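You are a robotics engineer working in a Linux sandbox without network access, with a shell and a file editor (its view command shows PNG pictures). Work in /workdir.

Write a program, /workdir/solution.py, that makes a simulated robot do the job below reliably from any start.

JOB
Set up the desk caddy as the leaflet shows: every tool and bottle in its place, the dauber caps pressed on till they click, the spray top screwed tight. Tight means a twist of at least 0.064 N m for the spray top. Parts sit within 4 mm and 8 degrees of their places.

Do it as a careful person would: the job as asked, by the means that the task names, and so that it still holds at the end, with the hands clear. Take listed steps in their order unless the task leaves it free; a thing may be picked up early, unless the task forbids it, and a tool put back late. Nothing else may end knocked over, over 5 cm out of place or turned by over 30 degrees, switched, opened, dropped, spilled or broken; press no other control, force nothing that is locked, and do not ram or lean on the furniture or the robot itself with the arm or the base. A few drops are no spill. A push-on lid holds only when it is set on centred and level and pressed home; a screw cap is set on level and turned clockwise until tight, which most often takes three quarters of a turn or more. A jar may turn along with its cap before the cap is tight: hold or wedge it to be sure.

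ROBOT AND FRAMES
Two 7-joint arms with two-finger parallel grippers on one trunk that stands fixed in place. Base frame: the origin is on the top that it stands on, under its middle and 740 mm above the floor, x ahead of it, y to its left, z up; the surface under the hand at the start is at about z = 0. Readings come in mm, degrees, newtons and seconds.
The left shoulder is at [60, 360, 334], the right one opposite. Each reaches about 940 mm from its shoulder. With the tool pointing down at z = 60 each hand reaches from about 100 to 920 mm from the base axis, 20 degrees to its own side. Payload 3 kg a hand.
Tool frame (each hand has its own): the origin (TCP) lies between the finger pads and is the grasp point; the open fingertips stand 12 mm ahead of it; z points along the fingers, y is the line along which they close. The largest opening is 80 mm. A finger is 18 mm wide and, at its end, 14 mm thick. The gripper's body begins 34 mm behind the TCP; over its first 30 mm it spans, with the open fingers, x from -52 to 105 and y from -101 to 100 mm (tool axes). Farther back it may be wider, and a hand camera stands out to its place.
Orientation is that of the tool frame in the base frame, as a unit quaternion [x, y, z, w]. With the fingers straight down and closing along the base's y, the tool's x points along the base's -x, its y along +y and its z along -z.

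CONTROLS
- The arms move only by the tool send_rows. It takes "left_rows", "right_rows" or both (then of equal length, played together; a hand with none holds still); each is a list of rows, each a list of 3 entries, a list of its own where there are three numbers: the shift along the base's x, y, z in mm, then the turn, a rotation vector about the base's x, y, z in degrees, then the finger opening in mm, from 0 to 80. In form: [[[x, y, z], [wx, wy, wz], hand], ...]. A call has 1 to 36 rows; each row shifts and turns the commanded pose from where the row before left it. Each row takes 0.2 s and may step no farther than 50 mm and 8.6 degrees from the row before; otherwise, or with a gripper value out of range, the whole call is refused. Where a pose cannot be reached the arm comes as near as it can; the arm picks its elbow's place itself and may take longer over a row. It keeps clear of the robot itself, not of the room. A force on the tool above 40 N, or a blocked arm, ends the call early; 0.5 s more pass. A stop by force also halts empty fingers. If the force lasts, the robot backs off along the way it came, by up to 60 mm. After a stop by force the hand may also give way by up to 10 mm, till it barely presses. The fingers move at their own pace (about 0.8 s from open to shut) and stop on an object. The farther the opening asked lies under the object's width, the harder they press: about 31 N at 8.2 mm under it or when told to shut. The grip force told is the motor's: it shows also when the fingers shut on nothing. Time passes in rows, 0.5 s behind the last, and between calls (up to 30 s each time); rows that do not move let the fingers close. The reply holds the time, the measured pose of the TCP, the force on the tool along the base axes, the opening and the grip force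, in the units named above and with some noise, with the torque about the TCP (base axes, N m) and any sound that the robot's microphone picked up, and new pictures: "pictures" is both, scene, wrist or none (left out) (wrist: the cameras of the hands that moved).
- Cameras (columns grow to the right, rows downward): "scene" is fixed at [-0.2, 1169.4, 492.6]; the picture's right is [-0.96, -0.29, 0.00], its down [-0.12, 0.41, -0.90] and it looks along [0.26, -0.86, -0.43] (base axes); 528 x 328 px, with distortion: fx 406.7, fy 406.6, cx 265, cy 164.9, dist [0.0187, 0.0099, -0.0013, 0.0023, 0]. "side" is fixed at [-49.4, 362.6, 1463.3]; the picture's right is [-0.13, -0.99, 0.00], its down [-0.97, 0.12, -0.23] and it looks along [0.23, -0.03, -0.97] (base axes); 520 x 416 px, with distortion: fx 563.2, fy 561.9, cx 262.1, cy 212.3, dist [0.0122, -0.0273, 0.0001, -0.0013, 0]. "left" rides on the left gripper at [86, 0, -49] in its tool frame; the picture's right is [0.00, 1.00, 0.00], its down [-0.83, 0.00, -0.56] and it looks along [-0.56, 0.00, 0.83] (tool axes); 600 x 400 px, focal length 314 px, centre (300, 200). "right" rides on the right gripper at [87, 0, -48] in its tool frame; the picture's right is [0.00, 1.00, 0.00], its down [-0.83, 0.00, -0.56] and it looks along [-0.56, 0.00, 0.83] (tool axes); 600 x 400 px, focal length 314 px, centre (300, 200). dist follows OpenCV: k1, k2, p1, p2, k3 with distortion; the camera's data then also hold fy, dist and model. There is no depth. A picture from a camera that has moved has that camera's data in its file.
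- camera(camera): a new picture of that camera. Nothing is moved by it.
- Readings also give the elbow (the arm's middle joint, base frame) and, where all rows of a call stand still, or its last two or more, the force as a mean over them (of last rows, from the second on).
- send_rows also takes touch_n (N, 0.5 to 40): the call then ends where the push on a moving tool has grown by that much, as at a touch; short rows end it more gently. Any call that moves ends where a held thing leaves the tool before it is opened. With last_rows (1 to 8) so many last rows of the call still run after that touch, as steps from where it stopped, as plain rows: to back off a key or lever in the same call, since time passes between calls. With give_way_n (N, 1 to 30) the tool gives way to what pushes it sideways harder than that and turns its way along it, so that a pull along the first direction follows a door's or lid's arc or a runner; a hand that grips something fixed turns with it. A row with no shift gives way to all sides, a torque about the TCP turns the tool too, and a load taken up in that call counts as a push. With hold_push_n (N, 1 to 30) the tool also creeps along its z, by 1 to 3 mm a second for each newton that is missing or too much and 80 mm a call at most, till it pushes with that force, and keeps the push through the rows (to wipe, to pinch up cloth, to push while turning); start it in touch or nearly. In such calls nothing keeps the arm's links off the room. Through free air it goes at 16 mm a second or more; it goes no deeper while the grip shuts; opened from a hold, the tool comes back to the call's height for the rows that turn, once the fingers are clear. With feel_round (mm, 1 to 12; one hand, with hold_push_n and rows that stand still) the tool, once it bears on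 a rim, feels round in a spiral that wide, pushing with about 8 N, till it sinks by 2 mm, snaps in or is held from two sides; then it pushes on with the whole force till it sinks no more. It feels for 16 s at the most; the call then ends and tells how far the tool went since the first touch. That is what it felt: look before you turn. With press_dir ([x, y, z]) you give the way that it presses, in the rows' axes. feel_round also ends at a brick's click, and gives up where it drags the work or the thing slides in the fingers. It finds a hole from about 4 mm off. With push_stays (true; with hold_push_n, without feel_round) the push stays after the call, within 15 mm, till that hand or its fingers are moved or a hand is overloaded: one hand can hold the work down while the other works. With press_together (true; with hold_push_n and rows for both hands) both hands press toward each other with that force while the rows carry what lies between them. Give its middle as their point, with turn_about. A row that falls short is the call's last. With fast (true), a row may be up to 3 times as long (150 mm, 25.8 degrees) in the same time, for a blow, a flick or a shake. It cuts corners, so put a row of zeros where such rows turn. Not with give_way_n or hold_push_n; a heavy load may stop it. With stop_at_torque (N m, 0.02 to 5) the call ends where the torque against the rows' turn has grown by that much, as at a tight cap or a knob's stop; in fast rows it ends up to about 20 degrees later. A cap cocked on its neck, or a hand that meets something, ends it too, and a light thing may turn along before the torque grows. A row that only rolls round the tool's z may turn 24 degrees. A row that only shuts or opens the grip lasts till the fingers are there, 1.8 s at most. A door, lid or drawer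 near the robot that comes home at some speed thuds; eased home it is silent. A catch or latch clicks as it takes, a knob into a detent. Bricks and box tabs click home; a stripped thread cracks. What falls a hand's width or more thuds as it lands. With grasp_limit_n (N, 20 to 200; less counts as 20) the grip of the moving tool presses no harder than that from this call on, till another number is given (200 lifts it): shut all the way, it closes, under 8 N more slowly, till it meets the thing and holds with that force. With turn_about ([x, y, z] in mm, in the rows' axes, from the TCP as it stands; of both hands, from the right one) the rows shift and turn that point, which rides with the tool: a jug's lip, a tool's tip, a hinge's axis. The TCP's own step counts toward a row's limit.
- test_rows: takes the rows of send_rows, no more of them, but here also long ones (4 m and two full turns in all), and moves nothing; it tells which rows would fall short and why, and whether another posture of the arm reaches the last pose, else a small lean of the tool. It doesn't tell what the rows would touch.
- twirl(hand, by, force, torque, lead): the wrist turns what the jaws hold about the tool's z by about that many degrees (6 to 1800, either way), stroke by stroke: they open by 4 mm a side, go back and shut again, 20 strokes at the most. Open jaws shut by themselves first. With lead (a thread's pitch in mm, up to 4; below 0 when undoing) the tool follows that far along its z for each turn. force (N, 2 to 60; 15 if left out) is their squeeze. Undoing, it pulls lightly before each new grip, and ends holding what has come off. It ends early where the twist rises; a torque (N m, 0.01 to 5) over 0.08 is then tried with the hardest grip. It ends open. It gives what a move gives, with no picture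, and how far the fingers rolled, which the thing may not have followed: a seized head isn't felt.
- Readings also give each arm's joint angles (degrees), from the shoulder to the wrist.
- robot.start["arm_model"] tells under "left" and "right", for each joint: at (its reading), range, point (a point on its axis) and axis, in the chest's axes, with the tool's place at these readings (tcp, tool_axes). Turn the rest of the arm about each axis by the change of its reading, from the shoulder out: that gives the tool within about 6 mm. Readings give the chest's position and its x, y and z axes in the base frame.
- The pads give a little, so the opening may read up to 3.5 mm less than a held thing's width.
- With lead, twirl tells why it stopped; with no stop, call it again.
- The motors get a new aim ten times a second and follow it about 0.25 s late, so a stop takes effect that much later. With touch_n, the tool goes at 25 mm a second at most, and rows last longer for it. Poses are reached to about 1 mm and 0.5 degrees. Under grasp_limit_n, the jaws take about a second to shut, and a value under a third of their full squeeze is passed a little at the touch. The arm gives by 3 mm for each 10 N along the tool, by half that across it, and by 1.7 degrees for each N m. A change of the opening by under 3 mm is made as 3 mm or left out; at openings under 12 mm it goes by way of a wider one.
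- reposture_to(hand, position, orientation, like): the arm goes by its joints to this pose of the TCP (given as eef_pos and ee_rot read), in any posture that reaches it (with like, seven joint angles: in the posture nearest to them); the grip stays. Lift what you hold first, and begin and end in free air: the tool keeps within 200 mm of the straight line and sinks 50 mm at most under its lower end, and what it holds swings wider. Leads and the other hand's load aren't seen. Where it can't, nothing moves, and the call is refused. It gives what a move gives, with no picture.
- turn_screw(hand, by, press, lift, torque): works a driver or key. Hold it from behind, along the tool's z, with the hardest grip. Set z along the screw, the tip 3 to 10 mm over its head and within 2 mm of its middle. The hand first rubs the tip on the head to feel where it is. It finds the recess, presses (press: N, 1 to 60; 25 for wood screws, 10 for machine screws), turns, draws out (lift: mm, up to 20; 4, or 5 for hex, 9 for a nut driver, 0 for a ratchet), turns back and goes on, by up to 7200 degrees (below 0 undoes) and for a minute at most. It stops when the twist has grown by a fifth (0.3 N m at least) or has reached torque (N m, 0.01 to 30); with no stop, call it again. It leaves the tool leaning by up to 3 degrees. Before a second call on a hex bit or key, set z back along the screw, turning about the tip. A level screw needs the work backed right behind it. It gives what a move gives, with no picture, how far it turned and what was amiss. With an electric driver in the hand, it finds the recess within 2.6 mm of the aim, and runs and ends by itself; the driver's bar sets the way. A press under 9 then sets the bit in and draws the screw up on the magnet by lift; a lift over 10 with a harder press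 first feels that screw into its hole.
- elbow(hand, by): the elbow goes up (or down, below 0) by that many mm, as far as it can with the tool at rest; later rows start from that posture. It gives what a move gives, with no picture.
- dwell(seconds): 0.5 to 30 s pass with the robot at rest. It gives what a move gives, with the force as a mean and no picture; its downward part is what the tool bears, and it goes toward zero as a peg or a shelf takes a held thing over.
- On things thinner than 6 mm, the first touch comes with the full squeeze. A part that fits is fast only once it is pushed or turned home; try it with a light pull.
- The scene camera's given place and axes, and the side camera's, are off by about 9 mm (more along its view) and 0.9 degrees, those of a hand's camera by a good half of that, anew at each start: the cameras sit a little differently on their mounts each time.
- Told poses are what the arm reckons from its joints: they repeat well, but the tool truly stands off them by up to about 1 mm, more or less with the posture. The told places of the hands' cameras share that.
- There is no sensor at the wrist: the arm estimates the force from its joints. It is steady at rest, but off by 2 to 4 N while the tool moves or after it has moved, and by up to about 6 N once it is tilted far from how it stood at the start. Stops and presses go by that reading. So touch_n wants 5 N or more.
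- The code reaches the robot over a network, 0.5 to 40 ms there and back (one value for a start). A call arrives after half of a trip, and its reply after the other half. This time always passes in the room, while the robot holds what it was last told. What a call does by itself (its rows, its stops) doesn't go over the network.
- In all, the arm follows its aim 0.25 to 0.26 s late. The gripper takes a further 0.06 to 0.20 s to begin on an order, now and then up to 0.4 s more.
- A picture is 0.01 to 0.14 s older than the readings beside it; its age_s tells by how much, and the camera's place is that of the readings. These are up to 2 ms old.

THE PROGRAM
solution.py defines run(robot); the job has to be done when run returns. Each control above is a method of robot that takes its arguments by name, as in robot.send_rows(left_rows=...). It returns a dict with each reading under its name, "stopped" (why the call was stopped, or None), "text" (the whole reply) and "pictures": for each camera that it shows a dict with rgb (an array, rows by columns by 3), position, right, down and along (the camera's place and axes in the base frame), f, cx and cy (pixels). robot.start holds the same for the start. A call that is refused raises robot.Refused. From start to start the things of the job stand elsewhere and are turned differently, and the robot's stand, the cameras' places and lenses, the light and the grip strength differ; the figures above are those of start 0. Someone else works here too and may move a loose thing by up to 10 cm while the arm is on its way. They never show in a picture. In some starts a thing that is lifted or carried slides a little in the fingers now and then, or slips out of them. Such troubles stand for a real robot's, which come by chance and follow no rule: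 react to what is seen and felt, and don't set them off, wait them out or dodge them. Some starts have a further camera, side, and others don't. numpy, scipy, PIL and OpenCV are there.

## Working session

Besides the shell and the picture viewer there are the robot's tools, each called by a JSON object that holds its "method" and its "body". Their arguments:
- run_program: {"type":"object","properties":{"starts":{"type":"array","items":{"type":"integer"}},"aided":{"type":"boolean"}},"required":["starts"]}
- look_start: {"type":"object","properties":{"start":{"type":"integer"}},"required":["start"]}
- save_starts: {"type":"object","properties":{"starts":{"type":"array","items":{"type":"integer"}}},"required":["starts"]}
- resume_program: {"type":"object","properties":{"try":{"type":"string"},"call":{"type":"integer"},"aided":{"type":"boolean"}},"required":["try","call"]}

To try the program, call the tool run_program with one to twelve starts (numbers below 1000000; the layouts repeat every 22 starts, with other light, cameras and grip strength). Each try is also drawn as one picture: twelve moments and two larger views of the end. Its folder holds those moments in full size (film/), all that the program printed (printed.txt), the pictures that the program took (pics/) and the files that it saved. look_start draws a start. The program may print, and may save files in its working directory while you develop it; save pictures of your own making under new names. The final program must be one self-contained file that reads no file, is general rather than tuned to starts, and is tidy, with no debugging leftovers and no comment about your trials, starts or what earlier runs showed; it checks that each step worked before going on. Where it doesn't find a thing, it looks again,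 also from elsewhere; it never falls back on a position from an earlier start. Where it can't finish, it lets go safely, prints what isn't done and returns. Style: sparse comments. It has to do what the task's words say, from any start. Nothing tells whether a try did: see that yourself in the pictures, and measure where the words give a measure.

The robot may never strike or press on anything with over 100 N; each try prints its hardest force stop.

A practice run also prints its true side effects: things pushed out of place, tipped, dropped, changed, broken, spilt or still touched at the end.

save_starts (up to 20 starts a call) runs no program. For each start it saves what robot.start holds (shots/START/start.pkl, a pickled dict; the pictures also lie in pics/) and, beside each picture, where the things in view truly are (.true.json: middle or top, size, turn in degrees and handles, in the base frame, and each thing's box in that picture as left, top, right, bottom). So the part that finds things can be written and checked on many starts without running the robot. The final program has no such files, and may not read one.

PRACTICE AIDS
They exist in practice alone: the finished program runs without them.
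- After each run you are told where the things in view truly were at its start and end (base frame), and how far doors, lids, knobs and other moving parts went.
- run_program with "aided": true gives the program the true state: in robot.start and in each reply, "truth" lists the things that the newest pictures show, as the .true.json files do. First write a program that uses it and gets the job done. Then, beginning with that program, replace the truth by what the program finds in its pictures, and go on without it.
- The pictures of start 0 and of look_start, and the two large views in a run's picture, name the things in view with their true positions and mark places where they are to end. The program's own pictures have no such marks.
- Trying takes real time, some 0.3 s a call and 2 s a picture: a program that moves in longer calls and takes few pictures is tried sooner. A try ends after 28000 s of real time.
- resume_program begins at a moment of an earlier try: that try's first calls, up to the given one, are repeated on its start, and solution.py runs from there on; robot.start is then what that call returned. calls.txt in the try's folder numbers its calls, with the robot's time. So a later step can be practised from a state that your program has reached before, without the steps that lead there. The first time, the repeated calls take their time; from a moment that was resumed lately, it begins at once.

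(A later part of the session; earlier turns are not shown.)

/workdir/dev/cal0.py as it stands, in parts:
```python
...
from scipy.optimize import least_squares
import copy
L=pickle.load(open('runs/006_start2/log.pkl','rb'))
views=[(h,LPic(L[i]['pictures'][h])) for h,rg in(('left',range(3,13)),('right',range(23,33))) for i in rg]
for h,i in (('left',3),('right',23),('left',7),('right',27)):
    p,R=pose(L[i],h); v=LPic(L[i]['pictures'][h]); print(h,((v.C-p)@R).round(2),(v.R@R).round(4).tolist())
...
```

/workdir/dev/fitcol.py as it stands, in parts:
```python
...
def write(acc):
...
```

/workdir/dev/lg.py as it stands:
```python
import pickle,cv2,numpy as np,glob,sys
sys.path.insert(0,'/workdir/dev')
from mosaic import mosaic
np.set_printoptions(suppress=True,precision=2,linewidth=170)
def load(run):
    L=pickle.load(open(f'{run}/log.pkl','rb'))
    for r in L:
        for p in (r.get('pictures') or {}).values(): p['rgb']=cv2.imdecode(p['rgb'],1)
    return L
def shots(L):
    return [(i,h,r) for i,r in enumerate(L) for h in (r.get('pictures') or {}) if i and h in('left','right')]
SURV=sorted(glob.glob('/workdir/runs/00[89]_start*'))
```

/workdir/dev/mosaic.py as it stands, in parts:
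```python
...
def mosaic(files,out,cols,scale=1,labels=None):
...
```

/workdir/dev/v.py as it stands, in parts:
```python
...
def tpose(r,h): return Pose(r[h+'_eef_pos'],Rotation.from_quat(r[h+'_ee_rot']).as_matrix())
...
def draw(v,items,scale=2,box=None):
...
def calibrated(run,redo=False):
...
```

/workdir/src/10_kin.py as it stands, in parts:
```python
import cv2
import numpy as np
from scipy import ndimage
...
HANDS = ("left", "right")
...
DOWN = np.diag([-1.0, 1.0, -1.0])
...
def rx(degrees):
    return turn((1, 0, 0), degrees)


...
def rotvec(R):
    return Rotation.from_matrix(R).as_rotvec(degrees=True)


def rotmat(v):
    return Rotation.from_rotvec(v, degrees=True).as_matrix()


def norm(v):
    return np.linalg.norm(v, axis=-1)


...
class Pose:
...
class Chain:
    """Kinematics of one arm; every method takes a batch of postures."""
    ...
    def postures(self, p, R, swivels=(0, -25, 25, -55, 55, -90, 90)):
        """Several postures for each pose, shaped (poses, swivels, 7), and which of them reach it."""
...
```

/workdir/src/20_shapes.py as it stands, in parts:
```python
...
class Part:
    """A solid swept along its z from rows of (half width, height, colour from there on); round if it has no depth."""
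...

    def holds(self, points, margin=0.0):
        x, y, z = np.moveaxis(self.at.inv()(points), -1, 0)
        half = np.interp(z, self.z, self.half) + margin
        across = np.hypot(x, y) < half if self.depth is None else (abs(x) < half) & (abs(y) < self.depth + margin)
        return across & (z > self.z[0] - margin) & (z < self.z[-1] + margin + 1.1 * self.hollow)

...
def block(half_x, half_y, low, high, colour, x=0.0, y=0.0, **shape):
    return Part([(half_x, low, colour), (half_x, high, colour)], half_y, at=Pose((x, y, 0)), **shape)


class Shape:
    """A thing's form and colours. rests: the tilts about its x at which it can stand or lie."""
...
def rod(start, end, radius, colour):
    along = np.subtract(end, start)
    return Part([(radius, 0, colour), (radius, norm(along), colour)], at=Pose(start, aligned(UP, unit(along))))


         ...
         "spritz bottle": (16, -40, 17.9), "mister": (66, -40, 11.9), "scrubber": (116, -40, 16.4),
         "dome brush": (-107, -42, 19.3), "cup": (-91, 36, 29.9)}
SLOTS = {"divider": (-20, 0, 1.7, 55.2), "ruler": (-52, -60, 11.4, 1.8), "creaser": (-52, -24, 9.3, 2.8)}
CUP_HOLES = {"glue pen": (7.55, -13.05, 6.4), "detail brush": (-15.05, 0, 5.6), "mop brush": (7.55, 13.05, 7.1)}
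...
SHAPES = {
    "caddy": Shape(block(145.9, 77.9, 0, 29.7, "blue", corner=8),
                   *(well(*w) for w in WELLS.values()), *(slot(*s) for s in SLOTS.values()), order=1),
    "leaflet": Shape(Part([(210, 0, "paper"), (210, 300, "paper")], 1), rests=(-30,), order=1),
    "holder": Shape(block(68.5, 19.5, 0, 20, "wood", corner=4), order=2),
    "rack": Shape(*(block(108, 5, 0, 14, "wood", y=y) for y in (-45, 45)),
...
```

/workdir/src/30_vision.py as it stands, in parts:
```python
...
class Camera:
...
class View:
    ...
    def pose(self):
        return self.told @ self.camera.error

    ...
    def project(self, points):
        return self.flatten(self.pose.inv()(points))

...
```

```bash
cd /workdir; sed -i 's/(-107, -42, 19.3)/(-108, -43, 20)/; s/(-20, 0, 1.7, 55.2)/(-20, 0, 1.7, 55.4)/; s/(-91, 36, 29.9)/(-91, 36, 30)/' src/20_shapes.py
python - <<'E'
import sys; sys.path.insert(0,'/workdir/dev')
from v import *
for run in('026_start56','024_start78'):
    L=load('runs/'+run);cmd={h:tpose(L[0],h) for h in HANDS};prev=L[0];n=0
    for i,r in enumerate(L[1:],1):
        if 'clock' not in r: continue
        name,k=r['call']
        for h in HANDS:
            if name=='reposture_to' and k['hand']==h:
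                cmd[h]=Pose(k['position'],Rotation.from_quat(k['orientation']).as_matrix());tag='hop';d=np.zeros(3);rest=0
            elif h+'_rows' in k:
                rows=k[h+'_rows'];d=np.sum([x[0] for x in rows],0);tag='rows%d'%len(rows);rest=sum(not any(x[0]) for x in rows)
                for x in rows: cmd[h]=Pose(cmd[h].p+x[0],rotmat(x[1])@cmd[h].R)
            else: continue
            m=tpose(r,h);n+=1
            if r['stopped']: cmd[h]=m
            if 4<n<34: print(i,h[0],tag,rest,'d',d.round(0),'meas-cmd',(m.p-cmd[h].p).round(1),rotvec(m.R@cmd[h].R.T).round(1),'dt %.1f'%(r['clock']-prev['clock']),'T' if 'touch_n' in k else '',(r['stopped'] or '')[:30])
        prev=r
ch=Chain(L[0]['arm_model']['left'],np.array([0,0,334.]))
for n in(1,10,100,500):
    t=time.time();ch.postures(np.tile([400.,200,100],(n,1)),np.tile(DOWN,(n,1,1)));print(n,time.time()-t)
E
```

```text
5 l hop 0 d [0. 0. 0.] meas-cmd [-0.2 -0.3  0. ] [-0.1  0.  -0. ] dt 3.7  
6 l rows8 3 d [   0.    0. -195.] meas-cmd [-0.6  0.1 -0.1] [-0.1  0.  -0. ] dt 2.2  
7 l rows5 0 d [  0.  -0. 195.] meas-cmd [-0.4  0.4  0.1] [-0.3 -0.2 -0.1] dt 1.5  
8 l hop 0 d [0. 0. 0.] meas-cmd [-0.1 -0.4 -0.3] [ 0.2  0.1 -0. ] dt 1.3  
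9 l rows8 3 d [   0.    0. -194.] meas-cmd [-0.1  0.2 -0.1] [ 0.1 -0.1  0.1] dt 2.1  
10 l rows5 0 d [  0.  -1. 195.] meas-cmd [-0.5  0.6 -0.2] [ 0.  -0.1  0.2] dt 1.7  
11 l hop 0 d [0. 0. 0.] meas-cmd [ 0.1  0.  -0.1] [ 0.2 -0.1  0.1] dt 2.0  
12 l rows8 3 d [  -0.   -0. -192.] meas-cmd [0.3 0.1 0.1] [ 0.1 -0.1 -0.1] dt 2.1  
13 l rows5 0 d [ -0.  -0. 192.] meas-cmd [-0.1  0.5 -0.1] [-0.  -0.1 -0.1] dt 1.5  
14 l hop 0 d [0. 0. 0.] meas-cmd [-0.  -0.   0.1] [-0.3  0.2 -0.1] dt 2.0  
15 l rows8 3 d [   0.    0. -186.] meas-cmd [0.1 0.4 0.1] [-0.2 -0.1 -0.3] dt 2.1  
16 l rows5 0 d [ -0.  -0. 186.] meas-cmd [-0.  -0.1  0.6] [-0.3 -0.4  0.1] dt 1.7  
17 l hop 0 d [0. 0. 0.] meas-cmd [-0.1  0.3  0.2] [ 0.2 -0.1 -0. ] dt 2.0  
18 l rows8 3 d [   0.   -0. -183.] meas-cmd [-0.9  0.1 -0. ] [-0.1 -0.1  0. ] dt 2.1  
19 l rows5 0 d [  1.   0. 183.] meas-cmd [-0.8  0.2  0.6] [-0.3 -0.   0.2] dt 1.5  
20 l hop 0 d [0. 0. 0.] meas-cmd [ 0.1  0.5 -0.2] [-0.2  0.1 -0. ] dt 3.2  
21 l rows8 3 d [  -0.   -1. -183.] meas-cmd [-0.2  0.1 -0.3] [ 0.   0.  -0.1] dt 2.1  
22 l rows5 0 d [  0.   0. 183.] meas-cmd [ 0.3  0.4 -0.2] [ 0.3 -0.2 -0.2] dt 1.6  
23 l hop 0 d [0. 0. 0.] meas-cmd [ 0.2 -0.3  0.3] [ 0.2 -0.1  0.1] dt 1.9  
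24 l rows7 3 d [  -0.    0. -169.] meas-cmd [-0.4 -0.2  0. ] [ 0.3 -0.2  0. ] dt 2.0  
25 l rows4 0 d [  1.  -0. 169.] meas-cmd [-0.6 -0.2 -0.3] [ 0.2 -0.3 -0.2] dt 1.3  
26 l hop 0 d [0. 0. 0.] meas-cmd [ 0.3  0.1 -0.1] [0.1 0.1 0.2] dt 5.1  
27 l rows7 3 d [  -0.   -0. -169.] meas-cmd [-0.3  0.  -0.5] [ 0.2 -0.2 -0.1] dt 1.9  
28 l rows4 0 d [  1.   0. 170.] meas-cmd [-0.4  0.8 -0.1] [ 0.1 -0.  -0.3] dt 1.5  
29 l hop 0 d [0. 0. 0.] meas-cmd [-0.2 -0.1 -0.1] [ 0.  -0.2  0.2] dt 3.2  
30 l rows8 3 d [   0.    0. -195.] meas-cmd [-0.3 -0.3  0.7] [-0.1 -0.1  0.2] dt 2.1  
31 l rows5 0 d [  0.   0. 194.] meas-cmd [-0.5 -0.6  0.4] [-0.1 -0.3  0.2] dt 1.5  
32 l hop 0 d [0. 0. 0.] meas-cmd [-0.1 -0.3 -0.2] [ 0.1 -0.2  0.2] dt 1.3  
33 l rows8 3 d [   0.    0. -224.] meas-cmd [ 0.1  0.2 -0.1] [ 0.2 -0.1  0. ] dt 2.1  
5 r rows5 0 d [   2. -135.    1.] meas-cmd [-0.1 -0.3  0.1] [ 0.2  0.2 -0.1] dt 1.6  
6 r rows5 1 d [   0.    0. -102.] meas-cmd [ 0.4 -0.9  0.2] [ 0.2  0.  -0.3] dt 1.5  
7 r rows6 1 d [ -0.   1. -60.] meas-cmd [-0.1 -0.8 -0. ] [ 0.2 -0.1  0. ] dt 3.1 T 
8 r rows1 1 d [0 0 0] meas-cmd [-0.1 -0.9 -0. ] [ 0.2 -0.1 -0.1] dt 1.7  
9 r rows1 0 d [ 0.  0. 15.] meas-cmd [ 0.5 -0.9  0.5] [ 0.3 -0.2  0.2] dt 0.7  
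10 r rows2 0 d [-1.  0. 24.] meas-cmd [ 0.2 -0.1  0.2] [-0.1  0.1 -0.1] dt 1.0  
11 r rows3 0 d [ 0. -1. 40.] meas-cmd [ 0.2 -0.2 -0.7] [ 0.1  0.2 -0.2] dt 1.1  
12 r rows3 0 d [ 0.  0. 41.] meas-cmd [-0.5 -0.3 -0.1] [0.3 0.3 0.2] dt 1.1  
13 r rows2 0 d [-19.  20.  -1.] meas-cmd [ 0.4 -0.9 -0. ] [-0.1 -0.1  0.1] dt 1.0  
14 r rows3 0 d [-41.  41.  -0.] meas-cmd [-0.4 -0.7 -0.4] [ 0.  -0.2  0. ] dt 1.1  
15 r rows3 0 d [-39.  40.   0.] meas-cmd [ 0.5 -0.4 -0.7] [0.1 0.1 0.2] dt 1.2  
16 r rows3 0 d [ 39. -40.   0.] meas-cmd [-0.  -0.9 -0. ] [0.1 0.  0.1] dt 1.1  
17 r rows3 0 d [ 40. -40.  -1.] meas-cmd [ 0.5 -0.9 -0.9] [0.1 0.  0. ] dt 1.1  
18 r rows2 0 d [ 20. -20.   1.] meas-cmd [ 0.2 -0.5 -0.7] [ 0.1 -0.1 -0. ] dt 1.0  
19 r rows5 0 d [  0.  -0. -80.] meas-cmd [ 0.1 -0.7  0.2] [ 0.2 -0.2 -0.1] dt 1.5  
20 r rows6 0 d [  0.   0. -43.] meas-cmd [0. 0. 0.] [0. 0. 0.] dt 2.6 T stopped in row 6 (right hand):
21 r rows1 1 d [0 0 0] meas-cmd [-0.7 -0.3 -0.3] [0. 0. 0.] dt 1.2  
22 r rows6 0 d [  0.   0. 163.] meas-cmd [-0.6 -1.3 -0.1] [0.1 0.2 0. ] dt 1.7  
23 r rows4 0 d [-99. -52.  -0.] meas-cmd [-1.  -0.8  0.1] [ 0.3  0.3 -0.1] dt 1.5  
24 r rows4 1 d [  0.  -0. -82.] meas-cmd [-0.6 -0.7 -0.5] [-0.1  0.5  0.3] dt 1.3  
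25 r rows5 1 d [ -0.  -0. -59.] meas-cmd [-0.6 -1.   0.1] [-0.   0.2  0.2] dt 3.2 T 
26 r rows1 1 d [0 0 0] meas-cmd [-0.5 -0.9  0.2] [-0.   0.1  0.2] dt 1.1  
27 r rows1 0 d [-0.  0. 14.] meas-cmd [-0.2 -1.  -0.1] [0.1 0.4 0.2] dt 0.7  
28 r rows2 0 d [-0.  0. 25.] meas-cmd [-1.2 -1.   0.1] [-0.3  0.5  0.1] dt 1.0  
29 r rows2 0 d [ 1.  0. 40.] meas-cmd [-0.6 -0.3 -0.3] [-0.3  0.3  0. ] dt 0.9  
30 r rows3 0 d [-1. -1. 40.] meas-cmd [-1.1 -0.3 -0.4] [-0.1  0.3  0.3] dt 1.1  
31 r rows2 0 d [-20.  20.   0.] meas-cmd [-0.6 -0.3 -0.6] [0.2 0.4 0.1] dt 1.0  
32 r rows3 0 d [-40.  40.   0.] meas-cmd [-0.9 -0.7  0.1] [-0.1  0.5  0.3] dt 1.1  
33 r rows3 0 d [-40.  40.  -1.] meas-cmd [-0.8 -0.8 -0.3] [-0.3  0.4  0.3] dt 1.2  
1 0.006847381591796875
10 0.010060310363769531
100 0.0467684268951416
500 0.22203373908996582
```

```bash
cd /workdir; python - <<'E'
s=open('src/20_shapes.py').read()
def rep(a,b):
    global s
    assert a in s,a
    s=s.replace(a,b)
rep('''    def holds(self, points, margin=0.0):
        x, y, z =''','''    def placed(self, pose):
        part = copy.copy(self)
        part.at, part.corners, part.normals = pose @ self.at, pose(self.corners), self.normals @ pose.R.T
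        return part

    def holds(self, points, margin=0.0):
        x, y, z =''')
rep('''    "holder":''','''    "pedestal": Shape(Part([(72, 0, "white"), (70, 100, "white"), (60, 145, "white"), (62, 400, "white")]),
                      block(80, 94, 0, 22, "white", -75), block(75, 72, 0, 100, "white", -75)),
    "mast": Shape(Part([(52, 0, "black"), (52, 50, "black"), (40, 50, "black"), (40, 90, "black")]),
                  block(60, 36, 90, 112, "black", -5), rod((-20, 0, 100), (-190, 0, 800), 24, "black")),
    "holder":''')
s+='''
# How things lie on their stands before the job.
STANDS = {
    "rack": {name: Pose((x, -65, z), rx(-90)) for name, x, z in (
        ("mop brush", 91, 20), ("ruler", 46, 15.5), ("glue pen", 1, 19.5), ("creaser", -42, 16.5),
        ("detail brush", -87, 19.5))},
    "holder": {"divider": Pose((0, 0, 4))},
}
LOADED = {stand: Shape(*SHAPES[stand].parts, *(part.placed(pose) for name, pose in load.items()
                                               for part in SHAPES[name].parts), order=1)
          for stand, load in STANDS.items()}
'''
open('src/20_shapes.py','w').write(s)
s=open('src/10_kin.py').read()
s=s.replace("import cv2\n","import copy\n\nimport cv2\n",1)
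open('src/10_kin.py','w').write(s)
E
python - <<'E'
import sys; sys.path.insert(0,'/workdir/dev')
from v import *
ims=[]
items=[(SHAPES['mast'],Pose()),(SHAPES['pedestal'],Pose((60,360,0))),(SHAPES['pedestal'],Pose((60,-360,0)))]
for run,tg in((SURV[7],(0,0,60)),(SURV[0],(0,0,60)),(SURV[7],(60,360,60))):
    L,V,cams,p=calibrated(run)
    W=sorted(V,key=lambda v:norm(v.project(tg)[0]-v.middle))
    for v in W[:2]:
        im=draw(v,items,2);c=v.project(tg)[0]*2;ims.append(cv2.getRectSubPix(im,(500,400),(float(c[0]),float(max(c[1],200)))))
for s in (2,7,20):
    S=pickle.load(open(f'shots/{s}/start.pkl','rb'));v=View(S['pictures']['scene'],Camera());im=draw(v,items,3);c=v.project((0,0,130))[0]*3;ims.append(cv2.getRectSubPix(im,(500,400),(float(c[0]),float(c[1]))))
mosaic(ims,'view/a.png',3)
E
```

```text
(no output)
```

View /workdir/view/a.png

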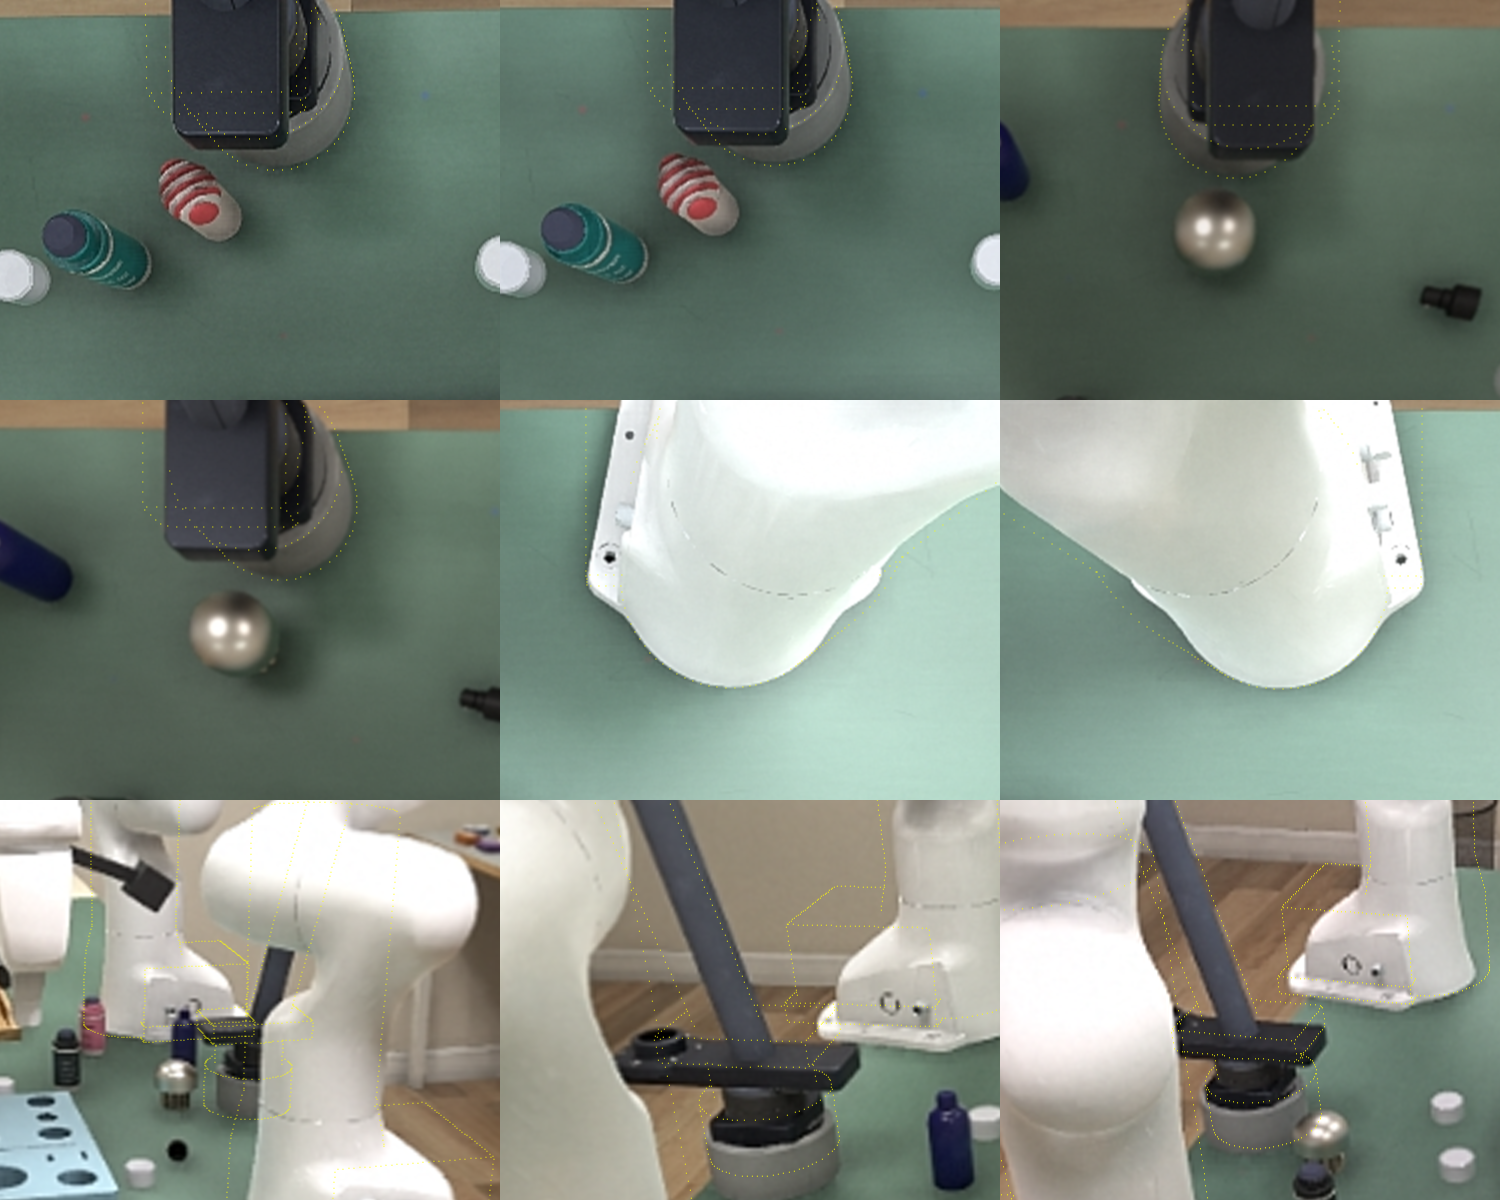

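```bash
cd /workdir && ls && wc -l src/* dev/* && cat src/10_kin.py
```

```text
dev
pics
runs
shots
solution.py
src
start0
view
  184 src/10_kin.py
  240 src/20_shapes.py
  263 src/30_vision.py
   44 dev/base0.py
    7 dev/build.py
   56 dev/cal0.py
    2 dev/cal2.pkl
   18 dev/exp1.py
   33 dev/exp10.py
   32 dev/exp2.py
   13 dev/exp3.py
    7 dev/exp4.py
   14 dev/exp5.py
    9 dev/exp6.py
   14 dev/exp7.py
   24 dev/exp8.py
   27 dev/exp9.py
   24 dev/exp_meas.py
   38 dev/exp_survey.py
   39 dev/fitcol.py
   36 dev/geo.py
   41 dev/hl.py
   29 dev/kin0.py
   12 dev/lg.py
   14 dev/mosaic.py
   19 dev/ortho.py
   11 dev/pv.py
   24 dev/rec.py
   24 dev/t_search.py
   22 dev/t_shape.py
   19 dev/tab.py
   55 dev/tune.py
   33 dev/tune_caddy.py
   45 dev/v.py
 1472 total
import copy

import cv2
import numpy as np
from scipy import ndimage
from scipy.spatial.transform import Rotation

HANDS = ("left", "right")
UP = np.array([0.0, 0.0, 1.0])
DOWN = np.diag([-1.0, 1.0, -1.0])


# ---------------------------------------------------------------- geometry

def turn(axis, degrees):
    """Rotation about a unit axis; degrees may be an array."""
    k = np.cross(np.eye(3), np.asarray(axis, float))
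    a = np.radians(degrees)[..., None, None]
    return np.eye(3) + np.sin(a) * k + (1 - np.cos(a)) * (k @ k)


def rx(degrees):
    return turn((1, 0, 0), degrees)


def ry(degrees):
    return turn((0, 1, 0), degrees)


def rz(degrees):
    return turn((0, 0, 1), degrees)


def rotvec(R):
    return Rotation.from_matrix(R).as_rotvec(degrees=True)


def rotmat(v):
    return Rotation.from_rotvec(v, degrees=True).as_matrix()


def norm(v):
    return np.linalg.norm(v, axis=-1)


def unit(v):
    return v / np.maximum(norm(v), 1e-9)[..., None]


def aligned(a, b):
    """The smallest rotation that turns one direction into another."""
    return Rotation.align_vectors([b], [a])[0].as_matrix()


def wrap(degrees):
    return (degrees + 180) % 360 - 180


def heading(v):
    return np.degrees(np.arctan2(v[1], v[0]))


class Pose:
    def __init__(self, p=(0, 0, 0), R=np.eye(3)):
        self.p, self.R = np.array(p, float), np.array(R, float)

    def __matmul__(self, other):
        return Pose(self.p + self.R @ other.p, self.R @ other.R)

    def __call__(self, points):
        return np.asarray(points, float) @ self.R.T + self.p

    def inv(self):
        return Pose(-self.p @ self.R, self.R.T)

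    def shifted(self, by):
        return Pose(self.p + by, self.R)

    def raised(self, by):
        return self.shifted(UP * by)

    def at_height(self, z):
        return self.raised(z - self.p[2])

    def nudged(self, x):
        """Shifted by x[:3] and turned by x[3:], both in its own axes."""
        return self @ Pose(x[:3], rotmat(x[3:6]))

    def towards(self, other, share):
        return Pose(self.p + share * (other.p - self.p), rotmat(share * rotvec(other.R @ self.R.T)) @ self.R)

    def tilt(self):
        return np.degrees(np.arccos(np.clip(self.R[2, 2], -1, 1)))


def flat_pose(x, y, z=0.0, yaw=0.0):
    return Pose((x, y, z), rz(yaw))


def tool_axes(yaw, lean=0.0):
    """Fingers down, camera looking towards yaw; a positive lean moves the wrist that way."""
    return rz(yaw) @ ry(lean) @ DOWN


def steps_between(a, b, mm=45.0, degrees=8.0):
    return max(1, int(np.ceil(max(norm(b.p - a.p) / mm, norm(rotvec(b.R @ a.R.T)) / degrees))))


# ---------------------------------------------------------------- arm model

# link, centre with all joints at zero (from the shoulder), radius
LINK_BALLS = np.array([
    (0, 0, 0, -290, 85), (0, -85, 0, -290, 85), (0, 0, 0, -210, 65), (1, 0, 0, -140, 62),
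    (1, 0, -35, -70, 62), (1, 0, -68, 0, 65), (2, 0, 68, 0, 65), (2, 0, 35, 70, 62), (2, 0, 0, 140, 60),
    (3, 0, 0, 215, 58), (3, 40, 30, 275, 56), (3, 82, 55, 316, 58), (4, 82, -55, 316, 58),
    (4, 35, -30, 365, 56), (4, 0, 0, 420, 58), (5, 0, 0, 475, 56), (5, 0, 50, 535, 42), (5, 0, 80, 590, 34),
    (5, 0, 85, 645, 36), (5, 0, 78, 700, 52), (6, 0, 0, 700, 54), (6, -50, 0, 690, 48), (6, -88, 0, 680, 48),
    (7, -88, 0, 745, 46), (7, -88, 0, 780, 46)], float)


class Chain:
    """Kinematics of one arm; every method takes a batch of postures."""

    def __init__(self, model, chest):
        point, axis = np.array(model["point"], float), unit(np.array(model["axis"], float))
        tcp = np.array(model["tcp"], float)
        for j, angle in enumerate(model["at"]):
            R, c = turn(axis[j], -angle), point[j].copy()
            point[j:], axis[j:], tcp = (point[j:] - c) @ R.T + c, axis[j:] @ R.T, R @ (tcp - c) + c
        self.point, self.axis, self.tcp = point + chest, np.round(axis), tcp + chest
        self.low, self.high = np.array(model["range"], float).T
        self.shoulder = self.point[0]

    def links(self, q):
        R, t = [np.tile(np.eye(3), (len(q), 1, 1))], [np.zeros((len(q), 3))]
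        for j in range(7):
            pivot = R[-1] @ self.point[j] + t[-1]
            R.append(R[-1] @ turn(self.axis[j], q[:, j]))
            t.append(pivot - R[-1] @ self.point[j])
        return np.stack(R, 1), np.stack(t, 1)

    def tool(self, q):
        R, t = self.links(q)
        return R[:, 7] @ self.tcp + t[:, 7], R[:, 7]

    def balls(self, q):
        R, t = self.links(q)
        link = LINK_BALLS[:, 0].astype(int)
        return np.einsum("nkij,kj->nki", R[:, link], LINK_BALLS[:, 1:4] + self.shoulder) + t[:, link]

    def solve(self, q, p, R, rounds):
        """Least-motion steps to the poses, as the robot's own controller makes them."""
        for _ in range(rounds):
            Rs, ts = self.links(q)
            tcp = Rs[:, 7] @ self.tcp + ts[:, 7]
            axes = np.einsum("nkij,kj->nki", Rs[:, :7], self.axis)
            pivots = np.einsum("nkij,kj->nki", Rs[:, :7], self.point) + ts[:, :7]
            J = np.concatenate([np.cross(axes, tcp[:, None] - pivots) / 1000, axes], 2)
            miss = np.c_[(p - tcp) / 1000, np.radians(rotvec(R @ Rs[:, 7].transpose(0, 2, 1)))]
            gain = np.linalg.solve(J.transpose(0, 2, 1) @ J + 2e-4 * np.eye(6), miss[..., None])
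            step = np.degrees(J @ gain)[..., 0]
            q = np.clip(q + step / np.maximum(1, abs(step).max(1) / 20)[:, None], self.low, self.high)
        tcp, axes = self.tool(q)
        return q, (norm(p - tcp) < 1.5) & (norm(rotvec(R @ axes.transpose(0, 2, 1))) < 0.7)

    def postures(self, p, R, swivels=(0, -25, 25, -55, 55, -90, 90)):
        """Several postures for each pose, shaped (poses, swivels, 7), and which of them reach it."""
        p, R = np.repeat(p, len(swivels), 0), np.repeat(R, len(swivels), 0)
        swivel = np.tile(swivels, len(p) // len(swivels))
        sense = self.axis[0, 2]
        wrist = p - 150 * R[:, :, 2] - self.shoulder
        bearing = np.degrees(np.arctan2(wrist[:, 1], wrist[:, 0]))
        far = np.clip((norm(wrist) - 300) / 500, 0, 1)
        q = np.c_[sense * bearing - 0.8 * swivel, -15 + 70 * far, swivel, 160 - 100 * far,
                  0 * far, 35 + 35 * far, 0 * far]
        local = self.tool(q)[1].transpose(0, 2, 1) @ R
        roll = sense * np.degrees(np.arctan2(local[:, 1, 0] - local[:, 0, 1], local[:, 0, 0] + local[:, 1, 1]))
        middle = (self.low[6] + self.high[6]) / 2
        q[:, 6] = middle + wrap(roll - middle)
        q, ok = self.solve(q, p, R, 16)
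        return q.reshape(-1, len(swivels), 7), ok.reshape(-1, len(swivels))

    def slack(self, q):
        return np.minimum(q - self.low, self.high - q).min(-1)
```

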